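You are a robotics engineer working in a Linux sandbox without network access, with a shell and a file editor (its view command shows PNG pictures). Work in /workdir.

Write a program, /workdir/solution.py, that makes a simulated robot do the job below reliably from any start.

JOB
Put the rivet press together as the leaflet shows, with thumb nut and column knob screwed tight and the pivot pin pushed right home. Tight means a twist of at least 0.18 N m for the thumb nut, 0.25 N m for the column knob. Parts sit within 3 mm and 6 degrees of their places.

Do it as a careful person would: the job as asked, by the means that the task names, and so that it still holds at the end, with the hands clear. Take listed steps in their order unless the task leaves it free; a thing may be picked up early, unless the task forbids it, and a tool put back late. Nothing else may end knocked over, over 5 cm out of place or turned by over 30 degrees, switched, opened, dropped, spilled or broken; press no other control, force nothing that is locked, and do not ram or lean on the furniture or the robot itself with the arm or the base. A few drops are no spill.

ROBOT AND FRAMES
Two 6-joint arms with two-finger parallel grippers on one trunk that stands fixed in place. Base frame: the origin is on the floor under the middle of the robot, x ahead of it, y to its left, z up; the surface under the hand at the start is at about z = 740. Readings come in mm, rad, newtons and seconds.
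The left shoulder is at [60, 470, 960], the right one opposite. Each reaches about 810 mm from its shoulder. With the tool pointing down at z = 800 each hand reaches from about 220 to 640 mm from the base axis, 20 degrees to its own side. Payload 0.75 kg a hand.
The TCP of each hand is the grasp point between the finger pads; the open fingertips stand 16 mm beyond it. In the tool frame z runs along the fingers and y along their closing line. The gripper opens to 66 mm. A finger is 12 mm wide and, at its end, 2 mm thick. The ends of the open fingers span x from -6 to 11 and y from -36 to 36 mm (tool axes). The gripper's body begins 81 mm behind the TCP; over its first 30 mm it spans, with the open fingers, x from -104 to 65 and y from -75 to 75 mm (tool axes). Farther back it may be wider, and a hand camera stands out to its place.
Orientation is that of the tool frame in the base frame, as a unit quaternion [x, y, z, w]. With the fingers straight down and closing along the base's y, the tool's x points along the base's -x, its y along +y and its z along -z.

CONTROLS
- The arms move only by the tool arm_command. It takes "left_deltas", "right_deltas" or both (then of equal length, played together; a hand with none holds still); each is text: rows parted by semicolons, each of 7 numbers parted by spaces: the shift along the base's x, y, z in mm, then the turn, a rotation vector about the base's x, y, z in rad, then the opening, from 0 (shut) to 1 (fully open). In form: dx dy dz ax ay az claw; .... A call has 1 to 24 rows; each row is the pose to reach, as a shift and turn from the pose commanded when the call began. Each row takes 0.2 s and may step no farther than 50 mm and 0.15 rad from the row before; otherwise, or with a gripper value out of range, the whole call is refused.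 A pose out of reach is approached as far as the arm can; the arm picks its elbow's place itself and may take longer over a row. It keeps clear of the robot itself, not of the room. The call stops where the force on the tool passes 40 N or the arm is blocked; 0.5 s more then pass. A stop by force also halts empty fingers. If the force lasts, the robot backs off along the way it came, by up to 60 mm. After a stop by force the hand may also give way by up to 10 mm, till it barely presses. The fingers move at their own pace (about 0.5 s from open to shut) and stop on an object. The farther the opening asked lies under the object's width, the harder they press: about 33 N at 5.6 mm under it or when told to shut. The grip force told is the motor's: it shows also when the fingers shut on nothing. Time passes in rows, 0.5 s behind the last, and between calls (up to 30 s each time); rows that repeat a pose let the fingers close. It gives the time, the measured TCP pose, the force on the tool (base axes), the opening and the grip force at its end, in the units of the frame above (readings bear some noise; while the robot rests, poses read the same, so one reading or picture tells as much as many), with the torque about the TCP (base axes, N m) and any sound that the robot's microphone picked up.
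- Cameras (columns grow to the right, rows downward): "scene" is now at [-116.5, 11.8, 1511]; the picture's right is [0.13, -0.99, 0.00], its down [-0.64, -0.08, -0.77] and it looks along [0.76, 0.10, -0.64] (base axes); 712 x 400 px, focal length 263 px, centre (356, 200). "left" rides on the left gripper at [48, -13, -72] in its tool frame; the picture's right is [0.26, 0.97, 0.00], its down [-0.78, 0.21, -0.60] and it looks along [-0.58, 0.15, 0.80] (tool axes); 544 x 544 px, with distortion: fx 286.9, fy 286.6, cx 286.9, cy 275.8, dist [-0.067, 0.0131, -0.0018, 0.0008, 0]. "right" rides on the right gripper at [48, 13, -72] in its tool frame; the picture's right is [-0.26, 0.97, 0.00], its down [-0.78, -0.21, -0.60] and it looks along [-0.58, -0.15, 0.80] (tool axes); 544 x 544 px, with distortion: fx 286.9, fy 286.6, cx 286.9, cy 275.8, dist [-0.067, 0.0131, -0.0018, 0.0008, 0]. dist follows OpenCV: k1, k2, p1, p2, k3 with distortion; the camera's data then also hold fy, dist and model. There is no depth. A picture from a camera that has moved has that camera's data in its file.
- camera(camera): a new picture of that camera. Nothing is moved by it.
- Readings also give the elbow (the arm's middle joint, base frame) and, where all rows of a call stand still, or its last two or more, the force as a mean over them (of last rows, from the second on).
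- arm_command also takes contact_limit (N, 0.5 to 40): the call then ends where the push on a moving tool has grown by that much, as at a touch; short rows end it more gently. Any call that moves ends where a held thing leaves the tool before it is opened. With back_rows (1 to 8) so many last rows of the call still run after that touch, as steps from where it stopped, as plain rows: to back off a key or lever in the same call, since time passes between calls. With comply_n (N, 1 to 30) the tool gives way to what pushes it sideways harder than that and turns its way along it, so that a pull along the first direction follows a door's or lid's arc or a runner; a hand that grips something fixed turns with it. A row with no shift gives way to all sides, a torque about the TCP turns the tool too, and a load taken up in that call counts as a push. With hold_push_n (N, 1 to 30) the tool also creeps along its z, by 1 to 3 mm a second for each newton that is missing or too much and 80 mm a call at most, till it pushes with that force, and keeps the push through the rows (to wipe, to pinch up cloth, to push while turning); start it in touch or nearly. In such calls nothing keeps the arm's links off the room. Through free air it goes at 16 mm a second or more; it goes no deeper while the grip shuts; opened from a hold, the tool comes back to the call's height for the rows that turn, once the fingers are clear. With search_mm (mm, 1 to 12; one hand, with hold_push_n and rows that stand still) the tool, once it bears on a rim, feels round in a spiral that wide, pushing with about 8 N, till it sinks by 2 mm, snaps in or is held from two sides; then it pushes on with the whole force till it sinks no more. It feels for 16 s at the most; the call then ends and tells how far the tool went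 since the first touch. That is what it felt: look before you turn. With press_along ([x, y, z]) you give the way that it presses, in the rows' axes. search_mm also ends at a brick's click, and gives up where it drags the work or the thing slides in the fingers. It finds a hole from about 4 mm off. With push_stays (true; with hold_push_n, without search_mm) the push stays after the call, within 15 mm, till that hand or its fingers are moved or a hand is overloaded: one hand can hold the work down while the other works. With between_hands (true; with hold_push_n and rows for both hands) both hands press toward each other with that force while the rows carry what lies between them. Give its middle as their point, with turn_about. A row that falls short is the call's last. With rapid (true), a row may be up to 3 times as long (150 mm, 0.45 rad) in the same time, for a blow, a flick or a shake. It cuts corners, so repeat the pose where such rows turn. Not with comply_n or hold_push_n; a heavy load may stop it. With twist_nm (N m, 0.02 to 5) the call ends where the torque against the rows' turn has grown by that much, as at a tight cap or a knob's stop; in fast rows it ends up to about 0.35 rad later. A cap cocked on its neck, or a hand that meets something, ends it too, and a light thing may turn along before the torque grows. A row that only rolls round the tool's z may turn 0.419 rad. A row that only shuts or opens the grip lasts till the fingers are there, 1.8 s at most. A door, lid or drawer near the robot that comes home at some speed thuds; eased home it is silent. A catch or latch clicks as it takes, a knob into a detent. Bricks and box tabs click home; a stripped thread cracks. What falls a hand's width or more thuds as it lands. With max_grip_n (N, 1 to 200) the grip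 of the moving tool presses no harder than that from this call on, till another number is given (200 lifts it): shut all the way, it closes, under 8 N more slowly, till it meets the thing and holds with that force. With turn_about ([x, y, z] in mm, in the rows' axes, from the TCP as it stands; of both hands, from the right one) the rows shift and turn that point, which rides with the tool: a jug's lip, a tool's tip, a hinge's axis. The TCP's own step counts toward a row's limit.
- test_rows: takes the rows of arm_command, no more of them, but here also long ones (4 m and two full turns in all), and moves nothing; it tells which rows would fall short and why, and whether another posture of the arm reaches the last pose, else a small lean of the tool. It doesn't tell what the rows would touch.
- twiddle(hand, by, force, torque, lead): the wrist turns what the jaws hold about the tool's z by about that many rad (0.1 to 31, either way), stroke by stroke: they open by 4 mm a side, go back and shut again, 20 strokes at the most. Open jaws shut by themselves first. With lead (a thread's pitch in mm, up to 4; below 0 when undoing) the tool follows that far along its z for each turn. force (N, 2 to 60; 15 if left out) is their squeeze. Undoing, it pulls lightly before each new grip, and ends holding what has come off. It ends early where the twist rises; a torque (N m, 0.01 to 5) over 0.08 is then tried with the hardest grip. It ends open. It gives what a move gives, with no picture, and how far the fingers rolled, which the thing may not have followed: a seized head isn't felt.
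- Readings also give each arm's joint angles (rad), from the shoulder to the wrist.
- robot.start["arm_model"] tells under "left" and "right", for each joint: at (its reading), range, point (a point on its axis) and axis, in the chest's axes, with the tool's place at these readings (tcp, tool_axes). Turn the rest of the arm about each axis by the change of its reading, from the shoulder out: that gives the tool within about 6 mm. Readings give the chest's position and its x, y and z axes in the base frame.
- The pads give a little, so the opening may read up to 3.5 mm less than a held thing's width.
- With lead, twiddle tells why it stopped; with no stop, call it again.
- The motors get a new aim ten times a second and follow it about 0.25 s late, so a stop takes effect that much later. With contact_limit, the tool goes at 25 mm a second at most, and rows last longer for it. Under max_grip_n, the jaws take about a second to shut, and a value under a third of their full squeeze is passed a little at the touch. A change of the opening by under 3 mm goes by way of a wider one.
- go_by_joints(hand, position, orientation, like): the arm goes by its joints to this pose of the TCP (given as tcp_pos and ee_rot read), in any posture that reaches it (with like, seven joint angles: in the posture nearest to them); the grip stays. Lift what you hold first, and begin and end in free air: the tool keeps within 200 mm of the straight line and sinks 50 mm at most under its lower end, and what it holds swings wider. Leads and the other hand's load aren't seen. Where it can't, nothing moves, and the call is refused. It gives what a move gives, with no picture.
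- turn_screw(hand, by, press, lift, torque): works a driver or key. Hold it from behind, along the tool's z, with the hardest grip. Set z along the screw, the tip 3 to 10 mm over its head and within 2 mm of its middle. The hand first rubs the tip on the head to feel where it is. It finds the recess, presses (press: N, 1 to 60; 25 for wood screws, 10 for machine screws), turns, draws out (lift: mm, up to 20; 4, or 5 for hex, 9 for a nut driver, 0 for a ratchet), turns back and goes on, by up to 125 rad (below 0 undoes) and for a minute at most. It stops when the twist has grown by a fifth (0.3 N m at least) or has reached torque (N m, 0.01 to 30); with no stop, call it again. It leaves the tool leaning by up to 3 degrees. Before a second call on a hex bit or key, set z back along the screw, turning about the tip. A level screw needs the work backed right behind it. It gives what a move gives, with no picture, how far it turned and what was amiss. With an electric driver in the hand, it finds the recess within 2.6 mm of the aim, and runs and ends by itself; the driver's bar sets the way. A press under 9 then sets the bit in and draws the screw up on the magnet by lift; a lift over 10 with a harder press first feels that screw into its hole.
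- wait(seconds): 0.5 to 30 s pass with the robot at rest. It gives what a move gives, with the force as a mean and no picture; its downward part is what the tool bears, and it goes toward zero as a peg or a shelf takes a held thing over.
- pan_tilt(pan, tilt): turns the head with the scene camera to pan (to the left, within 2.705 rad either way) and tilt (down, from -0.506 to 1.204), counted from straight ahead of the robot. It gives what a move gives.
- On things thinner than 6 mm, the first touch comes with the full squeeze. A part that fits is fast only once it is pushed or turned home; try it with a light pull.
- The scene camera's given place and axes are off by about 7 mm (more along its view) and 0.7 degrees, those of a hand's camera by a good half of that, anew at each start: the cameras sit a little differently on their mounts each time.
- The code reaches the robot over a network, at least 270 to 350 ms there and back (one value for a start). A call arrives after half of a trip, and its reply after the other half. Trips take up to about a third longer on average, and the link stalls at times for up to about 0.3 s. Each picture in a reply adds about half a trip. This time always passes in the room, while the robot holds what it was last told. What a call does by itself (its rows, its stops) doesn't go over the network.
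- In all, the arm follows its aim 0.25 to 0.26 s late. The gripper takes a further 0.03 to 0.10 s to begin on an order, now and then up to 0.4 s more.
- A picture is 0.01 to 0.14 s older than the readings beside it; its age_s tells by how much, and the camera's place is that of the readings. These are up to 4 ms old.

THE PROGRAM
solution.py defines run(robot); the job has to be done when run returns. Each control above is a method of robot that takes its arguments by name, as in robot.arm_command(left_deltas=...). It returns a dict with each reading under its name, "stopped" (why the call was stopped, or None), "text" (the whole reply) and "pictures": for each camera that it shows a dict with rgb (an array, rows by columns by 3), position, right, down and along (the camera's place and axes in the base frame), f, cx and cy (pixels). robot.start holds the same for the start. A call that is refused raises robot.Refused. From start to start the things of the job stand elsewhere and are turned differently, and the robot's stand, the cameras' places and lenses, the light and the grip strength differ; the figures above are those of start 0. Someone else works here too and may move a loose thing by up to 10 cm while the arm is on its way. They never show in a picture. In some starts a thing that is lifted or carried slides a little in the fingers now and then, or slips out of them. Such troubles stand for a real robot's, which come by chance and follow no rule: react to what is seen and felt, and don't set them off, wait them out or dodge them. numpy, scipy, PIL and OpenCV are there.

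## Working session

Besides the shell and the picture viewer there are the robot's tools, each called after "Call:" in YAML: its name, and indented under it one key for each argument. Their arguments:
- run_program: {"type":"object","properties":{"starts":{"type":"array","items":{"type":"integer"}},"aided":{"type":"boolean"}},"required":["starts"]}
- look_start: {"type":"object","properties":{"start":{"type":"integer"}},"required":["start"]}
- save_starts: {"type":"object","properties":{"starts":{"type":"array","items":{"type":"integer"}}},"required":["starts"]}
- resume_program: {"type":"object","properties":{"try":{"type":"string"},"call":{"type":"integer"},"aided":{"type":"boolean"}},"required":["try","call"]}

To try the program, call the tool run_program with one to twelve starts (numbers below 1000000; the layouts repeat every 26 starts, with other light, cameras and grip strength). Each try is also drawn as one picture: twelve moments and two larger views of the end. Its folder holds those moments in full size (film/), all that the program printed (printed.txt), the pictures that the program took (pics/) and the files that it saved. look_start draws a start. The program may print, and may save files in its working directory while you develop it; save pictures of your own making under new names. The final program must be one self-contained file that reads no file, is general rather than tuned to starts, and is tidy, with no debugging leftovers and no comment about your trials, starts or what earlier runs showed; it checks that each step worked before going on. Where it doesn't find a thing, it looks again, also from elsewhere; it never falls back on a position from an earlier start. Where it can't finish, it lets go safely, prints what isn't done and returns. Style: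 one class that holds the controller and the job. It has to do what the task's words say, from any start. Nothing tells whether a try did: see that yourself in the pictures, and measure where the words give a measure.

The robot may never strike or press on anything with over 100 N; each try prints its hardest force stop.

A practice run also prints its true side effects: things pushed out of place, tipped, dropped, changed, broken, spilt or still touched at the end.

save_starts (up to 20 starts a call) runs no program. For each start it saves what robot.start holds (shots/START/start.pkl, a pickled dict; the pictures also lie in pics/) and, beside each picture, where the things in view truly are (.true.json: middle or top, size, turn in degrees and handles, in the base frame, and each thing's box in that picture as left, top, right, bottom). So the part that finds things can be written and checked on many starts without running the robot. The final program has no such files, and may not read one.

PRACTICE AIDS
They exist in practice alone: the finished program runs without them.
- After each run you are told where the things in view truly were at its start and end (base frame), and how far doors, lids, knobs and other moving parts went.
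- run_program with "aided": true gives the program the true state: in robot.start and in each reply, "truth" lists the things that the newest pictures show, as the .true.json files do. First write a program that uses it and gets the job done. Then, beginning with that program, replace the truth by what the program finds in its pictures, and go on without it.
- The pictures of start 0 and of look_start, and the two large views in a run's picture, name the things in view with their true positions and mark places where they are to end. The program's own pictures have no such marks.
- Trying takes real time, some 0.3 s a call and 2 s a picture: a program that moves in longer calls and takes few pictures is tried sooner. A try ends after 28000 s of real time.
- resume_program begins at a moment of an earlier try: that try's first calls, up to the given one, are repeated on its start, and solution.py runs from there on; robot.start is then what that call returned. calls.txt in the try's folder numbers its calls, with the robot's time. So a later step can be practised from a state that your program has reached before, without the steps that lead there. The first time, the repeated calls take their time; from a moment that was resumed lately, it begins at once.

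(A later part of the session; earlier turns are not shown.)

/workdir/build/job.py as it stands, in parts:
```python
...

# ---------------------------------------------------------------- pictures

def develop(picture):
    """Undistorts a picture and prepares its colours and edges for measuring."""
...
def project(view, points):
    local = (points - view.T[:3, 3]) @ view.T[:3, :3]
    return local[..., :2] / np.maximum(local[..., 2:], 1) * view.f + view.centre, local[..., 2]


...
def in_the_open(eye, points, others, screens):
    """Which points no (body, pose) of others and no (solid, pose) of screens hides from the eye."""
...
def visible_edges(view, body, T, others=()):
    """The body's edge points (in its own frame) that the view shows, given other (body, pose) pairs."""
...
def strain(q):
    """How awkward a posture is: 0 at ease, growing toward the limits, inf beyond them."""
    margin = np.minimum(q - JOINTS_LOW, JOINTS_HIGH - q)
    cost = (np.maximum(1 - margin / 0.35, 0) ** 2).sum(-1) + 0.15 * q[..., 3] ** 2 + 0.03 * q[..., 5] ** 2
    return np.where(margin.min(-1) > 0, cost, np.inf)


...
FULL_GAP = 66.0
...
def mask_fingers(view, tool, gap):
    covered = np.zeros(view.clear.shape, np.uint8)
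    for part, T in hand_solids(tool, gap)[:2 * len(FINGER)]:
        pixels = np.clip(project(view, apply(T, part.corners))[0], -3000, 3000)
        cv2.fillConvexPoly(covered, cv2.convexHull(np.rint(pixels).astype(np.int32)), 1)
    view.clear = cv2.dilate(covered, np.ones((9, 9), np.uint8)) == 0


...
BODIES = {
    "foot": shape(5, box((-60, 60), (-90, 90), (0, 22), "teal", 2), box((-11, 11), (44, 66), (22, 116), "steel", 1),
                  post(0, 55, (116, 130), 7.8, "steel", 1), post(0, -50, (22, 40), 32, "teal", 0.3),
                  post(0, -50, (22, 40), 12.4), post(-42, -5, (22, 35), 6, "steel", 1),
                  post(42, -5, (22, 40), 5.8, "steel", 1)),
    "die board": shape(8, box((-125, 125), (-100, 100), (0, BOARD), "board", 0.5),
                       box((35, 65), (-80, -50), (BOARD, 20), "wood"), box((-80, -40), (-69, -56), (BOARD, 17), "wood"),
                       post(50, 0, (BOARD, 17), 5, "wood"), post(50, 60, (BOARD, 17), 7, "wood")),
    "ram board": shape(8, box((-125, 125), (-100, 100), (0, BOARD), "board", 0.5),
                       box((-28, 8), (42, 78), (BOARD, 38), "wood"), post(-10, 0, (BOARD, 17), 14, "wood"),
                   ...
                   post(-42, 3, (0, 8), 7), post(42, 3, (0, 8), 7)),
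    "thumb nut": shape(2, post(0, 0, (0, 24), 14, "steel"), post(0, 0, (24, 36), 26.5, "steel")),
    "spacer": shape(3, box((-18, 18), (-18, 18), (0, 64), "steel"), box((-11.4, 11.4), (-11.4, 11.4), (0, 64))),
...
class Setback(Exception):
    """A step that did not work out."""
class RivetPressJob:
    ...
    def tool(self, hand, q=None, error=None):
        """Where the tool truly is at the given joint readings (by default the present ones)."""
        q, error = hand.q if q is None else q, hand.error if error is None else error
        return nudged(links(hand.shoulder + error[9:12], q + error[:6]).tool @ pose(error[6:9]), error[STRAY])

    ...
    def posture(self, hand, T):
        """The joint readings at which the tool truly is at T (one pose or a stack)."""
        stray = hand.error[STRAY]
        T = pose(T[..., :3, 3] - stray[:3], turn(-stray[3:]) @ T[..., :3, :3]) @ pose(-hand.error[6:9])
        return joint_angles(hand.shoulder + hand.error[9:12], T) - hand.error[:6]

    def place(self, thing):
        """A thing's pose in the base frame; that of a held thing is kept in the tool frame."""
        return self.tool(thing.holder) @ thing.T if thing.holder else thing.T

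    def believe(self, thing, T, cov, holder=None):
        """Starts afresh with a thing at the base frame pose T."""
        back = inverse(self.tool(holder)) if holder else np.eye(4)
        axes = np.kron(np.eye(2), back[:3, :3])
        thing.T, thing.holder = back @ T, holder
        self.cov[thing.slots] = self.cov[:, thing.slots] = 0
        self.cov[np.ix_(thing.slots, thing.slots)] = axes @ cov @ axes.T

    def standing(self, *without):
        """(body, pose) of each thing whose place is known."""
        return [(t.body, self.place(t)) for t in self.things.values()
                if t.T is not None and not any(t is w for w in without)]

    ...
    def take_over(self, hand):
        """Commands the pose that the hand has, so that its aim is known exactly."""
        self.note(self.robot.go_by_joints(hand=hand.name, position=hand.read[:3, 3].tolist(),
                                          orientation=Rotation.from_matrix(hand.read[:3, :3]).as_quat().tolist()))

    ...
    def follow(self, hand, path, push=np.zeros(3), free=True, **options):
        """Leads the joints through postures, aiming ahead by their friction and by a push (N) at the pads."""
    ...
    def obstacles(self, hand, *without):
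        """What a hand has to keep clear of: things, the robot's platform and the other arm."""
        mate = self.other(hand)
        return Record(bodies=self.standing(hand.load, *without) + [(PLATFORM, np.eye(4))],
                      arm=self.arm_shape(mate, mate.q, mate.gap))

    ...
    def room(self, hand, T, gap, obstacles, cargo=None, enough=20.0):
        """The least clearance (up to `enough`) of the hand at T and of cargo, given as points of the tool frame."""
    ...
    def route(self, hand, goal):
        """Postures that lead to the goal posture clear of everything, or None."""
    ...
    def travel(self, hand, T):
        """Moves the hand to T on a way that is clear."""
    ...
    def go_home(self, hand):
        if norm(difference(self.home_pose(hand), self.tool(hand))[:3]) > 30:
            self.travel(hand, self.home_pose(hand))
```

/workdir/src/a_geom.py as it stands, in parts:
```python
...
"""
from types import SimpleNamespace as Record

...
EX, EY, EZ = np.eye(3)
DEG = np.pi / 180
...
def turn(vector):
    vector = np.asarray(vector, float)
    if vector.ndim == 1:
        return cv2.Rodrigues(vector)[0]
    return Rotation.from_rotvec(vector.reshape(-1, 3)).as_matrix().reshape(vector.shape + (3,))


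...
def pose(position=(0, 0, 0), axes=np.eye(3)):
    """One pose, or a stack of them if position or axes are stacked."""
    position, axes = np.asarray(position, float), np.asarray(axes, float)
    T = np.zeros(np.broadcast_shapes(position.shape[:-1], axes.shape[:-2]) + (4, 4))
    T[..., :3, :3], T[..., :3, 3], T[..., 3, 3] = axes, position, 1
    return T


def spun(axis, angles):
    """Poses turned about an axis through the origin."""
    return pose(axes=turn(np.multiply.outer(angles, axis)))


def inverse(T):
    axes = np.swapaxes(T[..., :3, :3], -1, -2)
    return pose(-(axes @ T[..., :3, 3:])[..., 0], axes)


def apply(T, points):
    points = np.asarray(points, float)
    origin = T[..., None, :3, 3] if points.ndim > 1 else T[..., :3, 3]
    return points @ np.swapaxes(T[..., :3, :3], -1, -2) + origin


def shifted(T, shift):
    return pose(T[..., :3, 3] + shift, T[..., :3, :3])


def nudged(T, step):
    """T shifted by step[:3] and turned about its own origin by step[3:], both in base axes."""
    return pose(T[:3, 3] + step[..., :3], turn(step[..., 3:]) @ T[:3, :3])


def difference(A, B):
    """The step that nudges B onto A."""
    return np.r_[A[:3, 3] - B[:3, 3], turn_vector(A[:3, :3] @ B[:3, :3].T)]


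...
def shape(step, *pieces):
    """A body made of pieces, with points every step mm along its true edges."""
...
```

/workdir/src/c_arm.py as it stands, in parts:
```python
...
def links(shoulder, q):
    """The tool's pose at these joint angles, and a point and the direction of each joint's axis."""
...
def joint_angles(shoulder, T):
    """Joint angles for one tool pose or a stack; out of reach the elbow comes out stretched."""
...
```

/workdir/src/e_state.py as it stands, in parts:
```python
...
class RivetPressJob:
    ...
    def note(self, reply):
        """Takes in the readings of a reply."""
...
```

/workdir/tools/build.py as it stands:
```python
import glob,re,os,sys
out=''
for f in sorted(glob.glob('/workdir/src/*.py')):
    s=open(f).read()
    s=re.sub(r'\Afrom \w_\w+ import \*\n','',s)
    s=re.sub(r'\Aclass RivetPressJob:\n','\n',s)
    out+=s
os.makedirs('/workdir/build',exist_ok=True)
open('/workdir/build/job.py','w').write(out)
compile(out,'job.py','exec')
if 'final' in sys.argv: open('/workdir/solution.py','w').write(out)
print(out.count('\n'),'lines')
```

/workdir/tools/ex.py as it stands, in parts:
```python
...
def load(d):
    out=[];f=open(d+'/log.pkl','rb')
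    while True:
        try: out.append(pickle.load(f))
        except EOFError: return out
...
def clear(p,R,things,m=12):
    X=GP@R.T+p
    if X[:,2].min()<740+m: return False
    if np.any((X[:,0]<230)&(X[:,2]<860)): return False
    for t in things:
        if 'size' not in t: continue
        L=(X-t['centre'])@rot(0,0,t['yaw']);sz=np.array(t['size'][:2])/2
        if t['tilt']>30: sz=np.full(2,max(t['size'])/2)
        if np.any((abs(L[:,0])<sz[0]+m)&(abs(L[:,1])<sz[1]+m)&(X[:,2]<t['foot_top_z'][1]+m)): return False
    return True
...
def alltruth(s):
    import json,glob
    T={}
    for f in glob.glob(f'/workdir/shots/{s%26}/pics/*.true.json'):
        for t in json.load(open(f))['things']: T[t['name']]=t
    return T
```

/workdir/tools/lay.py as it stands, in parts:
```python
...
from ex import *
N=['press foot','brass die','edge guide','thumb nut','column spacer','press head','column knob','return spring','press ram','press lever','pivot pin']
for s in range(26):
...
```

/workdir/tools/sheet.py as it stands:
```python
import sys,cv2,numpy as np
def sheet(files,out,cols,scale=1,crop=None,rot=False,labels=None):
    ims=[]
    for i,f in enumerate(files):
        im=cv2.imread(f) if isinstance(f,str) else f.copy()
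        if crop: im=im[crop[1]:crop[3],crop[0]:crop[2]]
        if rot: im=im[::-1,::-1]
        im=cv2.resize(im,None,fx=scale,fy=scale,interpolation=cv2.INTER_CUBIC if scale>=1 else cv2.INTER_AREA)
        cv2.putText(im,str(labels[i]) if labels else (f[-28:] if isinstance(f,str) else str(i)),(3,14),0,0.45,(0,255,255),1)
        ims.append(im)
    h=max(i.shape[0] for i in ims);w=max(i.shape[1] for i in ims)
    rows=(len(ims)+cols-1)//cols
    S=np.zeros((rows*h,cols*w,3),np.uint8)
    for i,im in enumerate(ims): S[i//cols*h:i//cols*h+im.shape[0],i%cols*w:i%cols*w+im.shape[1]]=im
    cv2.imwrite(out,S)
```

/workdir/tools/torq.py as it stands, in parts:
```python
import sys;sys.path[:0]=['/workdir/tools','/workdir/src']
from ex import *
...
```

```bash
cd /workdir; cat > src/g_view.py <<'E'
class RivetPressJob:
    # ------------------------------------------------------------ choosing where to look from

    def sighting(self, hand, target, heading, dip, distance, roll=0.0):
        """Tool poses from which the camera sees the target just clear of the fingertips."""
        heading, dip, distance, roll = np.broadcast_arrays(heading, dip, distance, roll)
        ray = spun(EZ, heading) @ spun(EY, dip)
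        camera = ray @ spun(EX, roll) @ spun(EY, -0.12) @ pose(axes=np.array([EY, EZ, EX]).T)
        return shifted(camera, target - distance[..., None] * ray[..., :3, 0]) @ inverse(hand.mount)

    def viewpoints(self, hand, points, cost, obstacles, others, screens=()):
        """Tool poses that show most of the points, by rising cost(heading, dip, distance)."""
        grid = [a.ravel() for a in np.meshgrid(np.arange(-180, 180, 12) * DEG, np.array([8, 18, 30, 44, 60, 75]) * DEG,
                                               [115, 140, 170, 210, 260, 320], [-0.5, -0.25, 0, 0.25, 0.5])]
        poses = self.sighting(hand, points.mean(0), *grid)
        costs = strain(self.posture(hand, poses)) + cost(*grid[:3]) + 0.5 * grid[3] ** 2
        queue = [(costs[i], i, False) for i in np.argsort(costs) if np.isfinite(costs[i])]
        shown = {}
        while queue:
            price, i, checked = heapq.heappop(queue)
            if not checked:
                if i // 5 not in shown:
                    shown[i // 5] = in_the_open((poses[i] @ hand.mount)[:3, 3], points, others, screens).mean()
                heapq.heappush(queue, (price + 4 * (1 - shown[i // 5]), i, True))
            elif self.room(hand, poses[i], FULL_GAP, obstacles) >= 16:
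                yield poses[i]

    def go_to_first(self, hand, poses):
        """Travels to the first of a few poses to which there is a way."""
        for T in islice(poses, 6):
            if self.route(hand, self.posture(hand, T)):
                return self.travel(hand, T)
        raise Setback("there is no way to a place to look from")
E
sed -i 's/^from types import SimpleNamespace as Record/import heapq\nfrom itertools import islice\nfrom types import SimpleNamespace as Record/' src/a_geom.py
cat > tools/dev.py <<'E'
import sys,os,time,pickle,traceback,re,json,glob
os.environ.setdefault('OMP_NUM_THREADS','1')
sys.path[:0]=['/workdir/build','/workdir/tools']
from job import *
import job
from sheet import sheet
cv2.setNumThreads(1)
np.set_printoptions(precision=1,suppress=True,linewidth=200)
NAMES={'press foot':'foot','brass die':'die','edge guide':'guide','column spacer':'spacer','press head':'head','return spring':'spring','press ram':'ram','press lever':'lever','pivot pin':'pin','thumb nut':'thumb nut','column knob':'knob','ram board':'ram board','die board':'die board'}
def alltruth(s):
    T={}
    for f in glob.glob(f'/workdir/shots/{s%26}/pics/*.true.json'):
        for t in json.load(open(f))['things']:
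            if t['name'] in NAMES: T[NAMES[t['name']]]=t
    return T
def truepose(n,T):
    t=T[n];b=BODIES[n]
    if n=='pin': return pose(t['centre'],turn(EZ*T['ram board']['yaw']*DEG)@turn(EY*np.pi/2))@pose((0,0,-27))
    if t['tilt']: return None
    return pose((*t['centre'][:2],749 if n=='lever' else t['foot_top_z'][0]),turn(EZ*t['yaw']*DEG))
def d6(d): return '[%.1f %.1f %.1f | %.1f %.1f %.1f]'%tuple(np.r_[d[:3],d[3:]/DEG])
def overlay(v,things,scale=2,centre=None,half=None,col=(0,255,0)):
    im=cv2.resize(v.rgb[:,:,::-1],None,fx=scale,fy=scale,interpolation=cv2.INTER_CUBIC);things=list(things)
    for k,(body,T) in enumerate(things):
        e=visible_edges(v,body,T,things[:k]+things[k+1:]);uv,z=project(v,apply(T,e.points))
        for u in ((uv+.5)*scale-.5).round().astype(int): im[u[1]:u[1]+1+(scale>2.9),u[0]:u[0]+1+(scale>2.9)]=col
    if centre is not None:
        u=np.clip(project(v,np.array(centre,float))[0],half,544-half);im=im[int((u[1]-half)*scale):int((u[1]+half)*scale),int((u[0]-half)*scale):int((u[0]+half)*scale)]
    return im[::-1,::-1].copy() if v.rgb.shape[0]==544 else im
class Rec:
    def __init__(s,robot):
        s.robot=robot;s.start=robot.start;s.Refused=robot.Refused;s.f=open('log.pkl','wb');s.n=0;s.truth={};s.last=robot.start;s.put('start',{},robot.start)
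    def put(s,n,k,r):
        pickle.dump((n,k,r),s.f);s.f.flush()
        for t in r.get('truth',[]):
            if t['name'] in NAMES: s.truth[NAMES[t['name']]]=t
        if 'time' in r: s.last=r
    def __getattr__(s,n):
        def f(**k):
            r=getattr(s.robot,n)(**k);s.n+=1;s.put(n,k,r);return r
        return f
def load(d):
    out=[];f=open(d+'/log.pkl','rb')
    while True:
        try: out.append(pickle.load(f))
        except EOFError: return out
def startno(): return int(re.search(r'start(\d+)',os.getcwd()).group(1))
def loadview(path):
    d=pickle.load(open(path,'rb'));v=develop(d['pic']);v.T=d['T'];v.screens=d['screens'];v.d=d
    if d['tool'] is not None: mask_fingers(v,d['tool'],d['gap'])
    return v
class Dev(RivetPressJob):
    def __init__(s,robot):
        s.out=open('out.txt','w');s.t0=time.time();os.makedirs('views',exist_ok=True)
        super().__init__(Rec(robot))
    def log(s,*a): print('%4d %5.0f'%(s.robot.n,s.robot.last['time']),*a,file=s.out,flush=True)
    def snap(s,hand):
        cam=s.robot.camera
        def spy(**k):
            r=cam(**k);s.pic=r['pictures'][k['camera']];return r
        s.robot.camera=spy
        try: v=super().snap(hand)
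        finally: del s.robot.camera
        v.n=s.robot.n;v.pic=s.pic;v.before=s.tool(hand);s.keep(v);return v
    def keep(s,v):
        h=v.hand
        pickle.dump(dict(pic=v.pic,T=v.T,screens=v.screens,tool=v.T@inverse(nudged(h.mount,h.error[18:])),gap=h.gap,hand=h.name,q=h.q,things={n:s.place(t) for n,t in s.things.items() if t.T is not None},fits=v.fits),open('views/%04d.pkl'%v.n,'wb'))
    def look(s,hand,*a,**k):
        v=super().look(hand,*a,**k);s.keep(v)
        s.log('look',hand.name[0],d6(difference(s.tool(hand),v.before)),' '.join('%s%s:%.2f/%.1f'%('' if n in v.seen else '!',n.replace(' ','')[:6],f.match,f.surprise) for n,f in v.fits.items() if f))
        return v
    def send(s,hand,aims,**k):
        r=super().send(hand,aims,**k)
        if r: s.log('STOP',r)
        return r
    def seed(s,noise=0):
        T=alltruth(startno());r=np.random.default_rng(0)
        for n in T:
            P=truepose(n,T)
            if P is not None:
                sig=np.array([1+noise,1+noise,.3,.003,.003,.02])
                if n in('pin','lever'): sig=np.array([1+noise,1+noise,1,.02,.02,.02])
                s.believe(s.things[n],P,np.diag(sig**2))
    def checkpoint(s,tag):
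        pickle.dump({k:v for k,v in s.__dict__.items() if k not in('robot','out','pic')},open('cp_%s.pkl'%tag,'wb'));s.log('CHECKPOINT',tag,'call',s.robot.n+getattr(s,'base',0))
    @classmethod
    def restore(cls,robot,path,base):
        s=cls.__new__(cls);s.__dict__.update(pickle.load(open(path,'rb')));s.out=open('out.txt','w');os.makedirs('views',exist_ok=True);s.robot=Rec(robot);s.base=base
        for n,t in s.things.items(): t.body=BODIES[n]
        return s
E
python3 tools/build.py; cat > solution.py <<'E'
import sys;sys.path.insert(0,'/workdir/tools')
from dev import *
def run(robot):
    j=Dev(robot);j.seed()
    try:
        for h in j.hands: j.take_over(h);h.aim=h.read;j.log(j.robot.last['text'][-300:].replace('\n','|'))
        for h in j.hands: j.go_home(h)
        for h in j.hands:
            b=j.things['die board' if h.side>0 else 'ram board'];c=b.T[:3,3]
            for head,dip,dist,roll in ((-10,50,330,0),(-45,40,300,.3),(15,65,280,-.3),(-70,45,260,0),(-20,25,260,.4)):
                T=j.sighting(h,c,head*DEG*h.side,dip*DEG,dist,roll*h.side)
                try: j.travel(h,T)
                except Setback as e: j.log(e);continue
                j.log('  arrive',d6(difference(j.tool(h),T)),h.sag*1e3,h.friction*1e3);j.look(h)
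            j.log('err',h.error[:6]/DEG,h.error[6:12],np.sqrt(np.diag(j.cov))[h.slots][:6]/DEG)
            j.go_home(h)
        h=j.hands[1]
        for name,pt,wishes in (('lever',(0,55,16),((90,18),(45,44),(0,75),(-60,30))),('pin',(0,0,27),((0,30),(0,70),(60,30),(-50,30))),('head',(0,-15,65),((0,75),(90,30),(-90,45),(45,45),(0,20)))):
            t=j.things[name];P=apply(t.T,np.array([pt],float))
            for az,dp in wishes:
                cost=lambda a,d,r:2*(1-np.cos(a-az*DEG))*3+((d-dp*DEG)*3)**2+r/60
                try: j.go_to_first(h,j.viewpoints(h,P,cost,j.obstacles(h),j.standing(t)))
                except Setback as e: j.log(e);continue
                j.look(h)
            T=shifted(j.tool(h),(3,2,4))
            for k in range(4):
                j.follow(h,[j.posture(h,T)]*2);j.log('  settle',d6(difference(j.tool(h),T)),(h.q-j.posture(h,T))*1e3,h.going)
        j.log('err',h.error[:6]/DEG,h.error[6:12],h.sag*1e3,h.friction*1e3)
        T=alltruth(startno())
        for n,t in j.things.items():
            if t.T is not None: j.log(n,d6(difference(t.T,truepose(n,T))))
    except Exception: j.log(traceback.format_exc())
    j.log('cpu',time.process_time(),'wall',time.time()-j.t0)
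E
```

```text
1001 lines
```

Call:
run_program:
  starts: [11]
  aided: true

```text
start 11: the program ran to its end; ended at 166 s after 67 calls; force stops 0; side effects: none; picture: runs/013_start11/film.png
truly, at the start (base frame, mm): press foot middle [583.0, 70.0, 805.0], turned -4.0 degrees; brass die middle [387.0, 441.0, 754.0], turned -68.0 degrees; edge guide middle [534.0, 330.0, 765.0], turned -140.0 degrees; column spacer middle [429.0, 151.0, 772.0], turned 98.0 degrees; press head middle [354.0, -34.0, 784.0], turned 11.0 degrees; return spring middle [342.0, -141.0, 753.0], turned 171.0 degrees; press ram middle [622.0, -98.0, 794.0], turned 127.0 degrees; press lever middle [543.0, -245.0, 785.0], turned -90.0 degrees; pivot pin middle [478.0, -159.0, 765.0], turned 158.0 degrees; thumb nut middle [607.0, 234.0, 767.0], turned 170.0 degrees; column knob middle [671.0, 309.0, 755.0], turned 40.0 degrees; die board middle [530.0, 330.0, 750.0], turned -86.0 degrees; ram board middle [543.0, -170.0, 759.0], turned -90.0 degrees
truly, at the end (base frame, mm): press foot middle [583.0, 70.0, 805.0], turned -4.0 degrees; brass die middle [387.0, 441.0, 754.0], turned -68.0 degrees; edge guide middle [534.0, 330.0, 765.0], turned -140.0 degrees; column spacer middle [429.0, 151.0, 772.0], turned 98.0 degrees; press head middle [354.0, -34.0, 784.0], turned 11.0 degrees; return spring middle [342.0, -141.0, 753.0], turned 171.0 degrees; press ram middle [622.0, -98.0, 794.0], turned 127.0 degrees; press lever middle [543.0, -245.0, 785.0], turned -90.0 degrees; pivot pin middle [478.0, -159.0, 765.0], turned 158.0 degrees; thumb nut middle [607.0, 234.0, 767.0], turned 170.0 degrees; column knob middle [671.0, 309.0, 755.0], turned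 40.0 degrees; ram board middle [543.0, -170.0, 759.0], turned -90.0 degrees; die board middle [530.0, 330.0, 750.0], turned -86.0 degrees; leaflet middle [779.0, 21.0, 873.0], turned -87.0 degrees
```

```bash
cd /workdir; cat runs/013_start11/out.txt | cut -c1-220
```

```text
   1     1 [0.02, -0.01, -0.01]|right_finger_gap: 66.0|right_grasp_force: 0.1|right_joint angles: [0.946, 0.487, 0.0, 1.011, 0.002, 1.662, 0.942]|right_elbow: [172.6, -314.0, 1195.1]|chest position: [0.1, -0.0, 960.1]|ch
   2     2 e: [-0.05, 0.02, 0.0]|right_finger_gap: 66.0|right_grasp_force: 0.1|right_joint angles: [0.946, 0.49, 0.0, 1.011, 0.002, 1.663, 0.942]|right_elbow: [172.9, -311.5, 1196.4]|chest position: [0.1, -0.0, 960.1]|ch
   5    11   arrive [0.7 -0.9 -2.4 | -0.1 0.0 0.0] [-6.1 -7.5 -3.   2.7  1.1 -6.4] [ 1.4 16.4 10.6  3.8  5.7  2.2]
   6    11 look l [-2.5 8.6 9.1 | 3.9 0.9 1.4] dieboa:0.59/0.5 guide:0.76/1.1 foot:0.76/2.7 die:0.85/2.0 knob:0.83/0.6 thumbn:0.77/0.5 spacer:0.50/1.2
   7    16   arrive [-3.1 -1.6 -4.3 | -0.6 1.0 -0.4] [ -4.8 -13.5  -5.1   6.9  -4.5  -9.2] [ 1.8 14.7 10.   2.5  7.3  1.6]
   8    16 look l [6.6 -1.8 0.1 | -0.2 0.8 0.1] dieboa:0.58/2.2 guide:0.80/3.8 die:0.68/4.7 spacer:0.71/3.7 thumbn:0.72/0.9 !knob:0.00/0.0
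   9    22   arrive [0.7 0.3 -0.1 | 0.3 -0.8 -0.3] [ -2.5 -14.1  -3.9  -0.1  -2.2  -4.1] [ 1.4 14.6  9.6  1.2  8.   1.6]
  10    22 look l [-1.6 -2.4 0.4 | 0.6 0.2 0.5] dieboa:0.65/1.6 guide:0.73/1.7 knob:0.80/1.1 foot:0.59/1.8 die:0.77/2.6 spacer:0.75/2.0 thumbn:0.57/0.3
  11    28   arrive [-0.5 -0.2 -2.1 | -0.3 0.4 -0.3] [ -1.8 -18.5  -2.3  -0.4  -5.6  -1.7] [ 1.6 13.3 10.1  1.3  8.9  2.3]
  12    28 look l [3.0 -1.8 0.7 | 0.3 0.3 0.4] dieboa:0.60/2.5 guide:0.84/1.1 spacer:0.67/0.8 thumbn:0.80/2.0 die:0.81/1.3
  12    28 there is no clear way for the left hand
  12    28 err [-0.7  0.3 -0.6  4.   2.7 -3.5] [ 3.7  2.1 -6.8  3.3 -4.   2.5] [0.3 0.3 0.4 0.2 0.3 0.4]
  14    36   arrive [-2.2 -0.4 -6.2 | -0.4 0.7 0.0] [ 3.5 -8.5 -9.9 -4.7  4.7  5.3] [ 2.  15.7 10.8  4.4  4.7  2.5]
  15    36 look r [-7.0 -2.1 11.3 | 0.1 -0.6 -0.6] ramboa:0.66/0.1 lever:0.51/1.1 head:0.77/1.6 ram:0.79/1.5 pin:0.67/2.0 spring:0.73/1.3 foot:0.68/3.1
  16    40   arrive [-1.1 1.2 -1.9 | -0.1 1.1 0.2] [  2.9 -14.2  -3.4 -15.3  -7.5  13.3] [ 2.2 17.3 12.7  1.3  8.1  1.6]
  17    40 look r [1.0 -3.6 -0.1 | 0.3 -0.2 -0.2] ramboa:0.60/1.5 lever:0.71/1.9 ram:0.77/1.2 pin:0.67/1.8
  18    46   arrive [2.0 -0.4 -2.6 | -0.7 -0.3 -0.2] [  1.7 -19.    0.1  -5.8  -5.9   7.1] [ 1.8 15.9 11.7  4.   8.6  1.6]
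  19    46 look r [-0.2 -3.1 -2.3 | -0.1 0.3 -0.4] ramboa:0.67/2.2 lever:0.62/1.1 pin:0.62/3.0 ram:0.78/2.4 foot:0.65/2.1
  20    52   arrive [-2.2 -0.2 -4.5 | 0.0 0.6 -0.3] [  2.3 -23.6  -4.3  -8.7  -4.2   3.5] [ 1.7 17.2 10.5  3.2  8.1  2.6]
  21    52 look r [1.9 -0.9 -0.4 | -0.3 -0.2 -0.2] ramboa:0.59/1.9 lever:0.71/2.0 foot:0.57/1.0 ram:0.71/1.9 pin:0.74/2.0
  23    60   arrive [-0.7 2.6 3.0 | 0.8 0.1 1.1] [  3.9 -16.2  -7.3  -2.2   8.3   6. ] [ 2.1 15.1  9.6  1.4  4.5  3.3]
  24    60 look r [-4.7 0.2 -1.0 | -0.0 0.7 0.4] ramboa:0.53/2.4 lever:0.80/1.8 foot:0.60/0.8 pin:0.76/0.5 ram:0.52/1.7
  24    60 err [-0.  -0.3  0.4 -0.2 -0.8  0.6] [ 5.2 -1.  -9.6 -1.9 -0.1  1.4] [0.2 0.3 0.3 0.2 0.2 0.3]
  27    70 look r [0.4 -1.0 -0.9 | -0.0 -0.3 -0.1] lever:0.71/1.6 ramboa:0.46/0.8 foot:0.65/0.9 ram:0.80/2.0
  29    76 look r [0.3 -0.5 -1.2 | -0.0 -0.1 0.0] lever:0.67/1.4 ramboa:0.55/1.2
  31    80 look r [-0.7 -0.4 -0.2 | -0.3 -0.2 -0.2] lever:0.53/1.6 ramboa:0.46/1.4
  33    85 look r [-0.7 -0.1 -0.3 | 0.0 -0.2 0.1] lever:0.64/1.0 ramboa:0.45/1.8
  34    86   settle [0.4 -0.5 1.2 | -0.1 0.0 -0.3] [-0.7  0.7 -5.6 -0.3  7.1  2.2] [ 1.  1. -1.  1.  1. -1.]
  35    88   settle [-0.2 -0.3 -2.4 | -0.1 -0.2 0.3] [  0.7   0.3   8.5  -4.8 -10.3   0.9] [ 1. -1.  1.  1. -1. -1.]
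  36    89   settle [-0.5 0.1 -0.2 | -0.0 0.2 -0.0] [ 0.4  0.9 -1.6  1.4  3.6 -0.7] [ 1. -1. -1.  1.  1. -1.]
  37    90   settle [-0.6 0.3 0.2 | -0.1 0.2 -0.0] [ 1.1  2.  -5.1  0.7  7.9 -0.7] [ 1. -1.  1. -1. -1. -1.]
  39    95 look r [-0.5 0.1 -0.1 | 0.1 0.1 0.0] ramboa:0.54/1.0 pin:0.69/1.0 ram:0.68/1.8
  41   100 look r [0.3 0.1 -0.0 | -0.0 0.0 0.0] ramboa:0.42/0.7 lever:0.63/1.4 pin:0.70/1.6 foot:0.45/1.2 ram:0.77/2.4
  43   104 look r [-0.1 -0.2 0.1 | -0.1 0.3 0.0] ramboa:0.66/1.2 foot:0.58/2.2 pin:0.71/2.0 spacer:0.70/1.4
  46   114 look r [-0.2 -0.1 -0.4 | 0.0 0.0 0.1] ramboa:0.45/1.3 lever:0.65/1.5 pin:0.64/1.6
  47   116   settle [-1.6 -1.5 -3.5 | -0.4 0.1 0.2] [ 0.9  3.1  7.8 -4.8 -4.7  1.8] [-1.  1. -1.  1.  1. -1.]
  48   117   settle [-1.1 0.0 -2.2 | -0.2 0.2 -0.1] [ 1.6  4.2 -0.1  0.1  1.4  3.9] [-1. -1. -1.  1.  1. -1.]
  49   118   settle [0.5 -0.1 -1.0 | 0.1 0.2 -0.1] [-2.1  3.2 -3.4  4.9  0.6 -3.1] [-1. -1. -1.  1. -1. -1.]
  50   120   settle [1.2 0.4 0.5 | 0.3 -0.1 -0.3] [-1.5  0.7 -3.4  1.4 -0.7  3.9] [ 1. -1.  1. -1. -1.  1.]
  52   124 look r [-0.8 0.1 -0.5 | 0.1 0.1 0.1] head:0.69/1.4 foot:0.66/1.2 ramboa:0.63/1.8 spring:0.64/1.1 ram:0.67/1.3
  55   132 look r [0.0 0.9 0.1 | 0.0 0.3 0.2] head:0.74/1.5 foot:0.70/1.3 spacer:0.40/1.4
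  58   145 look r [-0.3 0.1 0.2 | -0.0 0.2 0.1] head:0.73/0.9 ramboa:0.76/0.7 spring:0.67/0.8 pin:0.72/1.2
  61   154 look r [-0.2 0.2 0.1 | 0.1 0.0 -0.0] head:0.76/0.6 foot:0.65/0.7 ramboa:0.60/1.3 spacer:0.66/1.7 ram:0.61/0.8 spring:0.65/1.1 pin:0.73/0.8
  63   160 look r [-0.1 0.5 0.1 | 0.1 -0.2 -0.1] head:0.75/0.7 foot:0.60/0.8 ramboa:0.62/0.7 ram:0.59/0.7 spring:0.63/1.3 pin:0.63/0.4 lever:0.70/1.9
  64   162   settle [-2.3 -0.6 -2.7 | -0.1 -0.2 0.1] [  5.7   1.8   9.3 -10.9  -4.8  14.8] [-1.  1. -1.  1.  1. -1.]
  65   164   settle [0.8 -1.0 0.3 | -0.3 0.3 -0.2] [-3.1  1.1 -5.   8.8  8.5 -9.7] [-1. -1. -1.  1.  1. -1.]
  66   165   settle [-0.5 -0.2 -0.5 | 0.2 -0.2 0.1] [ 1.3 -2.   7.  -7.2 -7.5  9.2] [ 1. -1.  1. -1. -1.  1.]
  67   166   settle [0.5 0.6 0.8 | 0.2 -0.1 0.3] [-0.7 -1.9  0.8 -1.4 -4.5 -3. ] [-1.  1. -1.  1.  1. -1.]
  67   166 err [-0.  -0.   0.1 -0.1 -0.8  0.6] [  5.   -1.9 -10.4  -3.3  -0.6   0.6] [  0.5 -15.  -16.    2.    8.6  -2.1] [ 2.5 19.8  9.6  1.5  5.2  1.6]
  67   166 foot [1.1 0.3 0.7 | 0.0 -0.0 0.4]
  67   166 die board [0.4 1.5 -0.3 | 0.1 0.1 -0.1]
  67   166 ram board [0.1 -1.0 -0.5 | -0.0 0.0 -0.1]
  67   166 die [-1.2 1.5 -0.1 | 0.0 0.0 0.0]
  67   166 guide [0.1 0.8 0.0 | 0.0 -0.1 0.3]
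  67   166 thumb nut [0.6 0.7 0.1 | 0.0 0.0 0.0]
  67   166 spacer [-0.5 0.3 -0.4 | 0.0 -0.1 -0.5]
  67   166 head [-0.7 -0.8 0.1 | -0.2 0.0 0.2]
  67   166 knob [0.6 1.1 0.0 | -0.0 0.0 -0.0]
  67   166 spring [-0.8 -0.3 0.1 | 0.0 0.2 -0.0]
  67   166 ram [0.9 -0.9 0.2 | -0.1 -0.0 0.0]
  67   166 lever [0.2 -1.1 0.2 | 0.2 -0.5 -0.0]
  67   166 pin [-0.7 -1.0 0.0 | -0.3 -0.5 0.5]
  67   166 cpu 9.715229245 wall 186.95165538787842
```

```bash
cd /workdir; cat > tools/jl.py <<'E'
from dev import *
L=load(sys.argv[1]);h=sys.argv[2];sh=SHOULDER*(1,1 if h=='left' else -1,1);s=1 if h=='left' else -1
rd=lambda r:pose(r[h+'_tcp_pos'],Rotation.from_quat(r[h+'_ee_rot']).as_matrix())
aim=rd(L[0][2]);pq=joint_angles(sh,aim);pa=pq
for i,(n,k,r) in enumerate(L):
    if n=='go_by_joints' and k['hand']==h: aim=pose(k['position'],Rotation.from_quat(k['orientation']).as_matrix())
    if n!='arm_command' or h+'_deltas' not in k: continue
    aim=nudged(aim,np.array(k[h+'_deltas'].split(';')[-1].split(),float)[:6])
    qa=joint_angles(sh,aim);q=joint_angles(sh,rd(r));j=np.array(r[h+'_joint angles'])[[0,1,3,4,5,6]]*[-s,1,1,-s,1,-s]
    if int(sys.argv[3])<=i<=int(sys.argv[4]): print(i,'daim',((qa-pa)*1e3).round(),'dq',((q-pq)*1e3).round(),'lead',(qa-q)*1e3,'enc',(j-q)*1e3,q[[2,4]])
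    pq=q;pa=qa
    if r['stopped']: aim=rd(r)
E
cd tools; python3 jl.py ../runs/013_start11 right 30 70 | sed 's/  */ /g'; python3 -c "
from dev import *
L=load('../runs/013_start11');p=L[6][2]['pictures']['left'];print({k:v for k,v in p.items() if k!='rgb'})
ims=[]
for n,name,pt in [(27,'lever',(0,50,16)),(29,'lever',(0,50,16)),(31,'lever',(0,50,16)),(33,'lever',(0,50,16)),(39,'pin',(0,0,27)),(41,'pin',(0,0,27)),(52,'head',(0,-15,60)),(55,'head',(0,-15,60)),(61,'head',(0,-15,60)),(63,'head',(0,-15,60))]:
    v=loadview('../runs/013_start11/views/%04d.pkl'%n);T=v.d['things'][name]
    ims.append(overlay(v,[],1.6,apply(T,pt),105))
sheet(ims,'../v/a.png',5)"
```

```text
30 daim [ 51. 81. -216. -233. 196. 888.] dq [ 52. 85. -199. -231. 188. 885.] lead [ 1.9 -2.6 -25.7 -0.2 11.5 3.1] enc [-0.1 0.1 -1.7 1.2 1.5 -1.5] [1. 1.1]
32 daim [ 212. -10. -21. -567. 51. 1246.] dq [ 211. -5. -48. -563. 66. 1248.] lead [ 2.7 -7.3 1.8 -4.9 -3.5 0.6] enc [-0.4 0.3 0.6 0.8 -1.9 -0.8] [1. 1.1]
34 daim [ 1. 11. -55. 4. 35. -9.] dq [ -0. 11. -39. 3. 30. -6.] lead [ 3.5 -7.4 -13.9 -3.6 1.9 -2.8] enc [-0.1 1.5 -1.9 -1.2 -0.5 -0. ] [0.9 1.2]
35 daim [ 1. -24. 23. 0. -15. -2.] dq [ 1. -1. 14. -5. -18. -1.] lead [ 2.8 -30.7 -5.6 1.3 4.1 -3.6] enc [ 0.5 2. -4.3 2.5 3. -1.9] [0.9 1.2]
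36 daim [ 0. -0. -22. 4. 14. -1.] dq [ -0. 0. -10. 6. 14. -2.] lead [ 3.1 -31.4 -17.9 -0.4 4.5 -3. ] enc [ 0.8 1.5 -2.4 1.4 1.3 -0.3] [0.9 1.2]
37 daim [-0. -1. 15. -5. -7. 0.] dq [ 1. 1. -3. -1. 4. -0.] lead [ 2.3 -33.4 1. -5.1 -7.2 -2.9] enc [ 0. 0.4 -0.9 2. -1. -4.3] [0.9 1.2]
38 daim [ 293. -367. 840. -448. -610. -449.] dq [ 294. -356. 836. -446. -612. -446.] lead [ 1.7 -44.2 5.3 -7.5 -5.2 -6.8] enc [ 1.4 0.1 -1. 0.8 -0.4 0.2] [1.8 0.6]
40 daim [ -92. 301. -616. 530. 652. -1257.] dq [ -86. 270. -607. 523. 650. -1256.] lead [ -3.8 -12.9 -3.6 -0.6 -3.2 -6.9] enc [-0.1 1.6 -0.3 -1.9 -1. -0.3] [1.2 1.2]
42 daim [-155. -208. 446. 462. -551. -815.] dq [-156. -218. 440. 464. -551. -826.] lead [-2. -3.3 2. -2.2 -3.2 4.5] enc [-0.7 1.6 -2.5 -2.5 1.6 0. ] [1.6 0.7]
44 daim [ 169. 7. -207. -551. 329. 2417.] dq [ 165. 9. -189. -548. 320. 2413.] lead [ 2.5 -5.4 -16.6 -4.7 5.6 7.8] enc [-1.3 1.9 -1.8 0.7 1.5 -2.2] [1.4 1. ]
45 daim [ 14. 98. 21. -75. -91. 257.] dq [ 17. 96. 7. -80. -87. 268.] lead [-0.2 -3.5 -2.4 0.6 1.3 -3.5] enc [-0.3 2.1 -1.3 1. 1.5 -2.3] [1.4 0.9]
47 daim [ -3. 2. -28. 2. 18. -8.] dq [ -0. 6. -13. 1. 12. -9.] lead [ -2.6 -6.9 -17.2 1.4 7.1 -2.2] enc [ 0.1 2.4 -4. -0.2 3.6 -0.4] [1.4 0.9]
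48 daim [ -1. -35. -8. 4. 4. -2.] dq [ 1. 1. -8. 5. 6. 2.] lead [ -4.1 -42.7 -16.8 0.9 5.5 -6. ] enc [-0.7 1.3 -1. -0.1 -1.4 -2.4] [1.4 0.9]
49 daim [-1. -4. -0. -0. -7. -4.] dq [-4. -1. -3. 5. -1. -7.] lead [ -1.9 -45.4 -13.6 -3.9 -1.1 -2.5] enc [-1. 1.3 -2.8 2.1 1.3 -1.4] [1.4 0.9]
50 daim [ 5. -3. 12. -4. -0. 7.] dq [ 1. -2. -0. -3. -1. 7.] lead [ 2.4 -45.8 -1.5 -4.9 -0.2 -2.4] enc [-1.6 -0.2 -0.8 2.5 -0.3 -3.4] [1.4 0.9]
51 daim [ 118. 107. -380. 617. 568. -1205.] dq [ 118. 77. -400. 610. 578. -1202.] lead [ 2.9 -15.8 18.1 1.9 -10.8 -5.8] enc [-0.3 3.8 -5.2 1.6 2.2 -0.5] [1. 1.5]
53 daim [ -143. -341. 779. 507. -795. -2298.] dq [ -140. -346. 785. 503. -799. -2303.] lead [ 0. -10.5 11.9 5.8 -7.3 -1. ] enc [ 0.1 -0.3 -1.5 -0.2 0. 0.4] [1.8 0.7]
54 daim [0. 0. 0. 0. 0. 0.] dq [-0. 0. 3. 2. -3. -1.] lead [ 0.2 -10.6 9. 3.3 -4.4 -0.3] enc [ 0.3 1.6 -2.5 -1.7 0.9 1.1] [1.8 0.7]
56 daim [ 193. 181. -604. -595. 603. 2412.] dq [ 190. 178. -583. -589. 599. 2405.] lead [ 2.8 -7.3 -11.5 -2.1 -0.1 6.6] enc [-0.8 2.1 -4. -0.4 0.8 -2.8] [1.2 1.3]
57 daim [ 150. 265. -324. -395. 258. 1826.] dq [ 151. 259. -329. -394. 253. 1831.] lead [ 2.1 -1.4 -6.2 -2.4 4. 1.4] enc [ 0.5 2.1 -2.5 0.8 0.4 -1.2] [0.9 1.5]
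59 daim [ -75. -376. 577. 155. -575. -1861.] dq [ -69. -333. 570. 147. -568. -1851.] lead [ -3.7 -43.9 0.4 5.7 -3.7 -8. ] enc [-0.3 1.2 -1.5 0.8 0.1 -2. ] [1.4 1. ]
60 daim [ -30. -116. 260. 67. -272. -738.] dq [ -29. -116. 255. 65. -269. -735.] lead [ -5.1 -43.6 5.5 7.2 -6.5 -11.2] enc [ 0.3 0.1 -1.6 0.6 1. -0. ] [1.7 0.7]
62 daim [ 221. 141. -94. -624. 178. 1444.] dq [ 211. 100. -75. -606. 167. 1423.] lead [ 5.1 -2.2 -12.7 -10. 4.5 9.9] enc [ 0.4 1.2 -3.3 -1. 3.3 0.8] [1.6 0.9]
64 daim [-10. -0. -17. 12. 10. -24.] dq [ 1. 2. -8. -2. 6. -2.] lead [ -5.9 -4.6 -21.6 4.7 8.6 -11.7] enc [-0.8 0.9 -0.4 1.3 -0.7 -3.7] [1.6 0.9]
65 daim [ -5. -41. -9. 10. 4. -14.] dq [ -9. -1. -14. 20. 13. -24.] lead [ -2.2 -44.5 -16.2 -4.9 -0.3 -0.9] enc [-1. 1.5 -0.1 -0.3 -0.1 -0.3] [1.6 0.9]
66 daim [ 9. -1. 26. -12. -19. 17.] dq [ 4. -3. 12. -16. -16. 19.] lead [ 2. -42.4 -1.8 -1.2 -3.6 -3. ] enc [ 0.5 1.6 -2.2 -0.3 2. -0.3] [1.6 0.9]
67 daim [ -7. 40. -25. 8. 15. -12.] dq [ -2. 0. -6. 6. 3. -12.] lead [ -2.5 -2. -20.5 1.4 8.6 -3.3] enc [ 0.5 1.6 -2.9 1. 2. -0.2] [1.6 0.9]
{'position': array([320.1, 363. , 993.7]), 'right': array([ 0.2,  1. , -0. ]), 'down': array([ 0.7, -0.1,  0.7]), 'along': array([ 0.7, -0.1, -0.7]), 'f': 286.9, 'cx': 286.9, 'cy': 275.8, 'fy': 286.6, 'dist': array([-0.1,  0. , -0. ,  0. ,  0. ]), 'model': 'radial', 'age_s': 0.048}
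```

View /workdir/v/a.png

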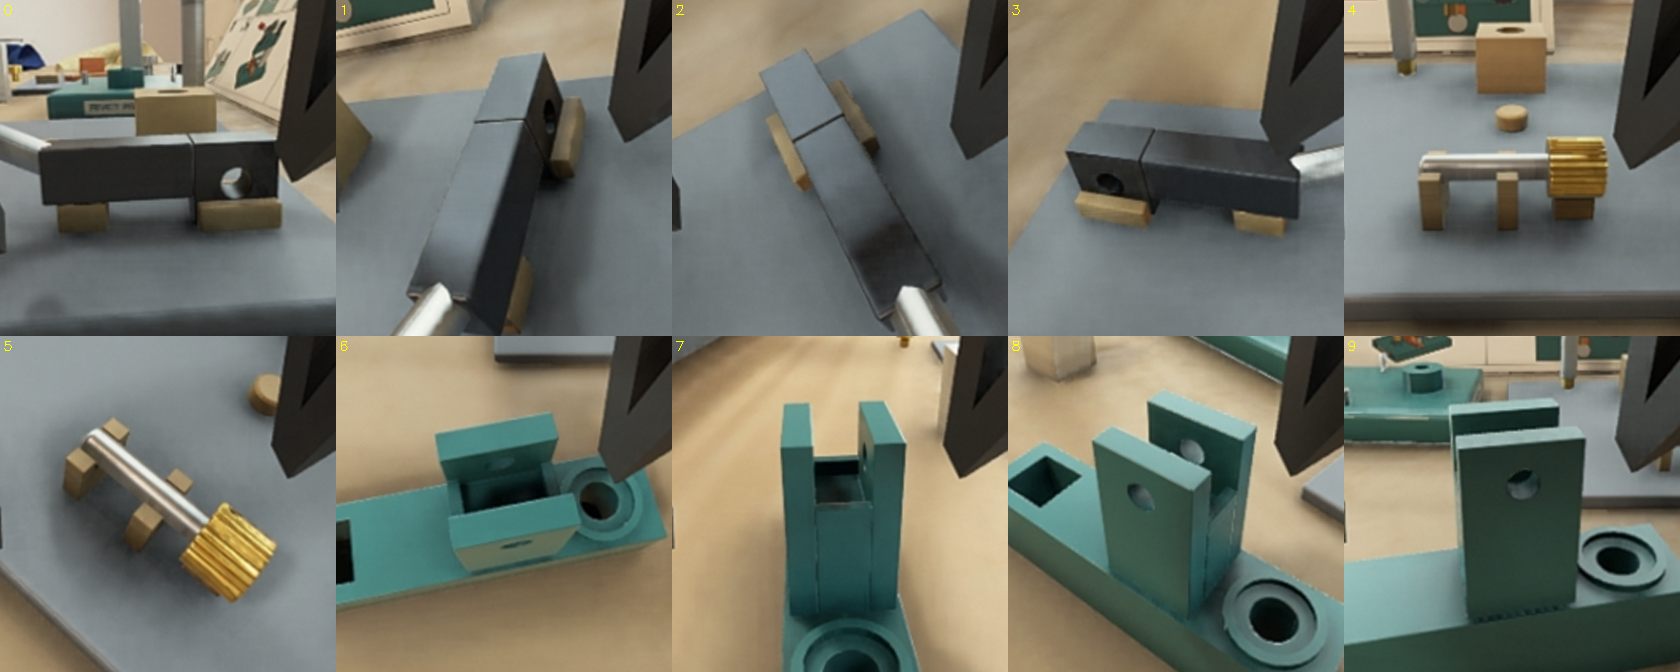

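```bash
cd /workdir; cat > solution.py <<'E'
import sys;sys.path.insert(0,'/workdir/tools')
from dev import *
def run(robot):
    j=Dev(robot);j.seed();R=np.random.default_rng(0);D=[]
    for h in j.hands: j.take_over(h);h.aim=h.read
    for h in j.hands: j.go_home(h)
    def both(aims):
        rows={}
        for h,A in zip(j.hands,aims):
            T=[links(h.shoulder,q).tool for q in A]
            rows[h.name+'_deltas']=';'.join(' '.join('%.5f'%x for x in np.r_[difference(t,h.aim),1]) for t in T);h.aim=T[-1]
        r=j.note(j.robot.arm_command(**rows));return r
    Q=[]
    for h in j.hands:
        T=pose((400,150*h.side,920),turn(EZ*-.8*h.side)@turn(EY*-.3)@DOWN);j.travel(h,T);Q.append(joint_angles(h.shoulder,h.aim))
    W=np.array([12,35,28,15,18,15])/1e3;prev=np.zeros(6)
    def go(tag,offs):
        r=both([[q+o for o in offs] for q in Q]);D.append((tag,offs[-1],Q,r))
    for k in range(36):
        s=R.choice([-1,1],6);far=-s*(2*W+.01)
        go('far',[prev+(far-prev)*t for t in (.25,.5,.75,1)])
        mode=k%3
        if mode==0: offs=[far*t for t in (.66,.33,0)]
        elif mode==1: offs=[far*t for t in (.7,.45,.3,.2,.12,.07,.03,0,0)]
        else: offs=[far*.5,far*.1]+[s*W*a for a in (.9,.9,-.7,-.7,.55,.55,-.4,-.4,.3,.3,-.2,-.2,.1,0)]
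        go('m%d'%mode,offs);D[-1]=D[-1]+(s,);prev=0*prev
        if k>=27 and mode==1:
            for i in range(1,11): go('stair',[s*.001*i])
            prev=s*.01
    pickle.dump(D,open('D.pkl','wb'))
E
```

```text
(no output)
```

Call:
run_program:
  starts: [11]
  aided: true

```text
start 11: the program ran to its end; ended at 209 s after 108 calls; force stops 0; side effects: none; picture: runs/014_start11/film.png
truly, at the start (base frame, mm): press foot middle [583.0, 70.0, 805.0], turned -4.0 degrees; brass die middle [387.0, 441.0, 754.0], turned -68.0 degrees; edge guide middle [534.0, 330.0, 765.0], turned -140.0 degrees; column spacer middle [429.0, 151.0, 772.0], turned 98.0 degrees; press head middle [354.0, -34.0, 784.0], turned 11.0 degrees; return spring middle [342.0, -141.0, 753.0], turned 171.0 degrees; press ram middle [622.0, -98.0, 794.0], turned 127.0 degrees; press lever middle [543.0, -245.0, 785.0], turned -90.0 degrees; pivot pin middle [478.0, -159.0, 765.0], turned 158.0 degrees; thumb nut middle [607.0, 234.0, 767.0], turned 170.0 degrees; column knob middle [671.0, 309.0, 755.0], turned 40.0 degrees; die board middle [530.0, 330.0, 750.0], turned -86.0 degrees; ram board middle [543.0, -170.0, 759.0], turned -90.0 degrees
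truly, at the end (base frame, mm): press foot middle [583.0, 70.0, 805.0], turned -4.0 degrees; brass die middle [387.0, 441.0, 754.0], turned -68.0 degrees; edge guide middle [534.0, 330.0, 765.0], turned -140.0 degrees; column spacer middle [429.0, 151.0, 772.0], turned 98.0 degrees; press head middle [354.0, -34.0, 784.0], turned 11.0 degrees; return spring middle [342.0, -141.0, 753.0], turned 171.0 degrees; press ram middle [622.0, -98.0, 794.0], turned 127.0 degrees; press lever middle [543.0, -245.0, 785.0], turned -90.0 degrees; pivot pin middle [478.0, -159.0, 765.0], turned 158.0 degrees; thumb nut middle [607.0, 234.0, 767.0], turned 170.0 degrees; column knob middle [671.0, 309.0, 755.0], turned 40.0 degrees; ram board middle [543.0, -170.0, 759.0], turned -90.0 degrees; die board middle [530.0, 330.0, 750.0], turned -86.0 degrees; leaflet middle [779.0, 21.0, 873.0], turned -87.0 degrees
```

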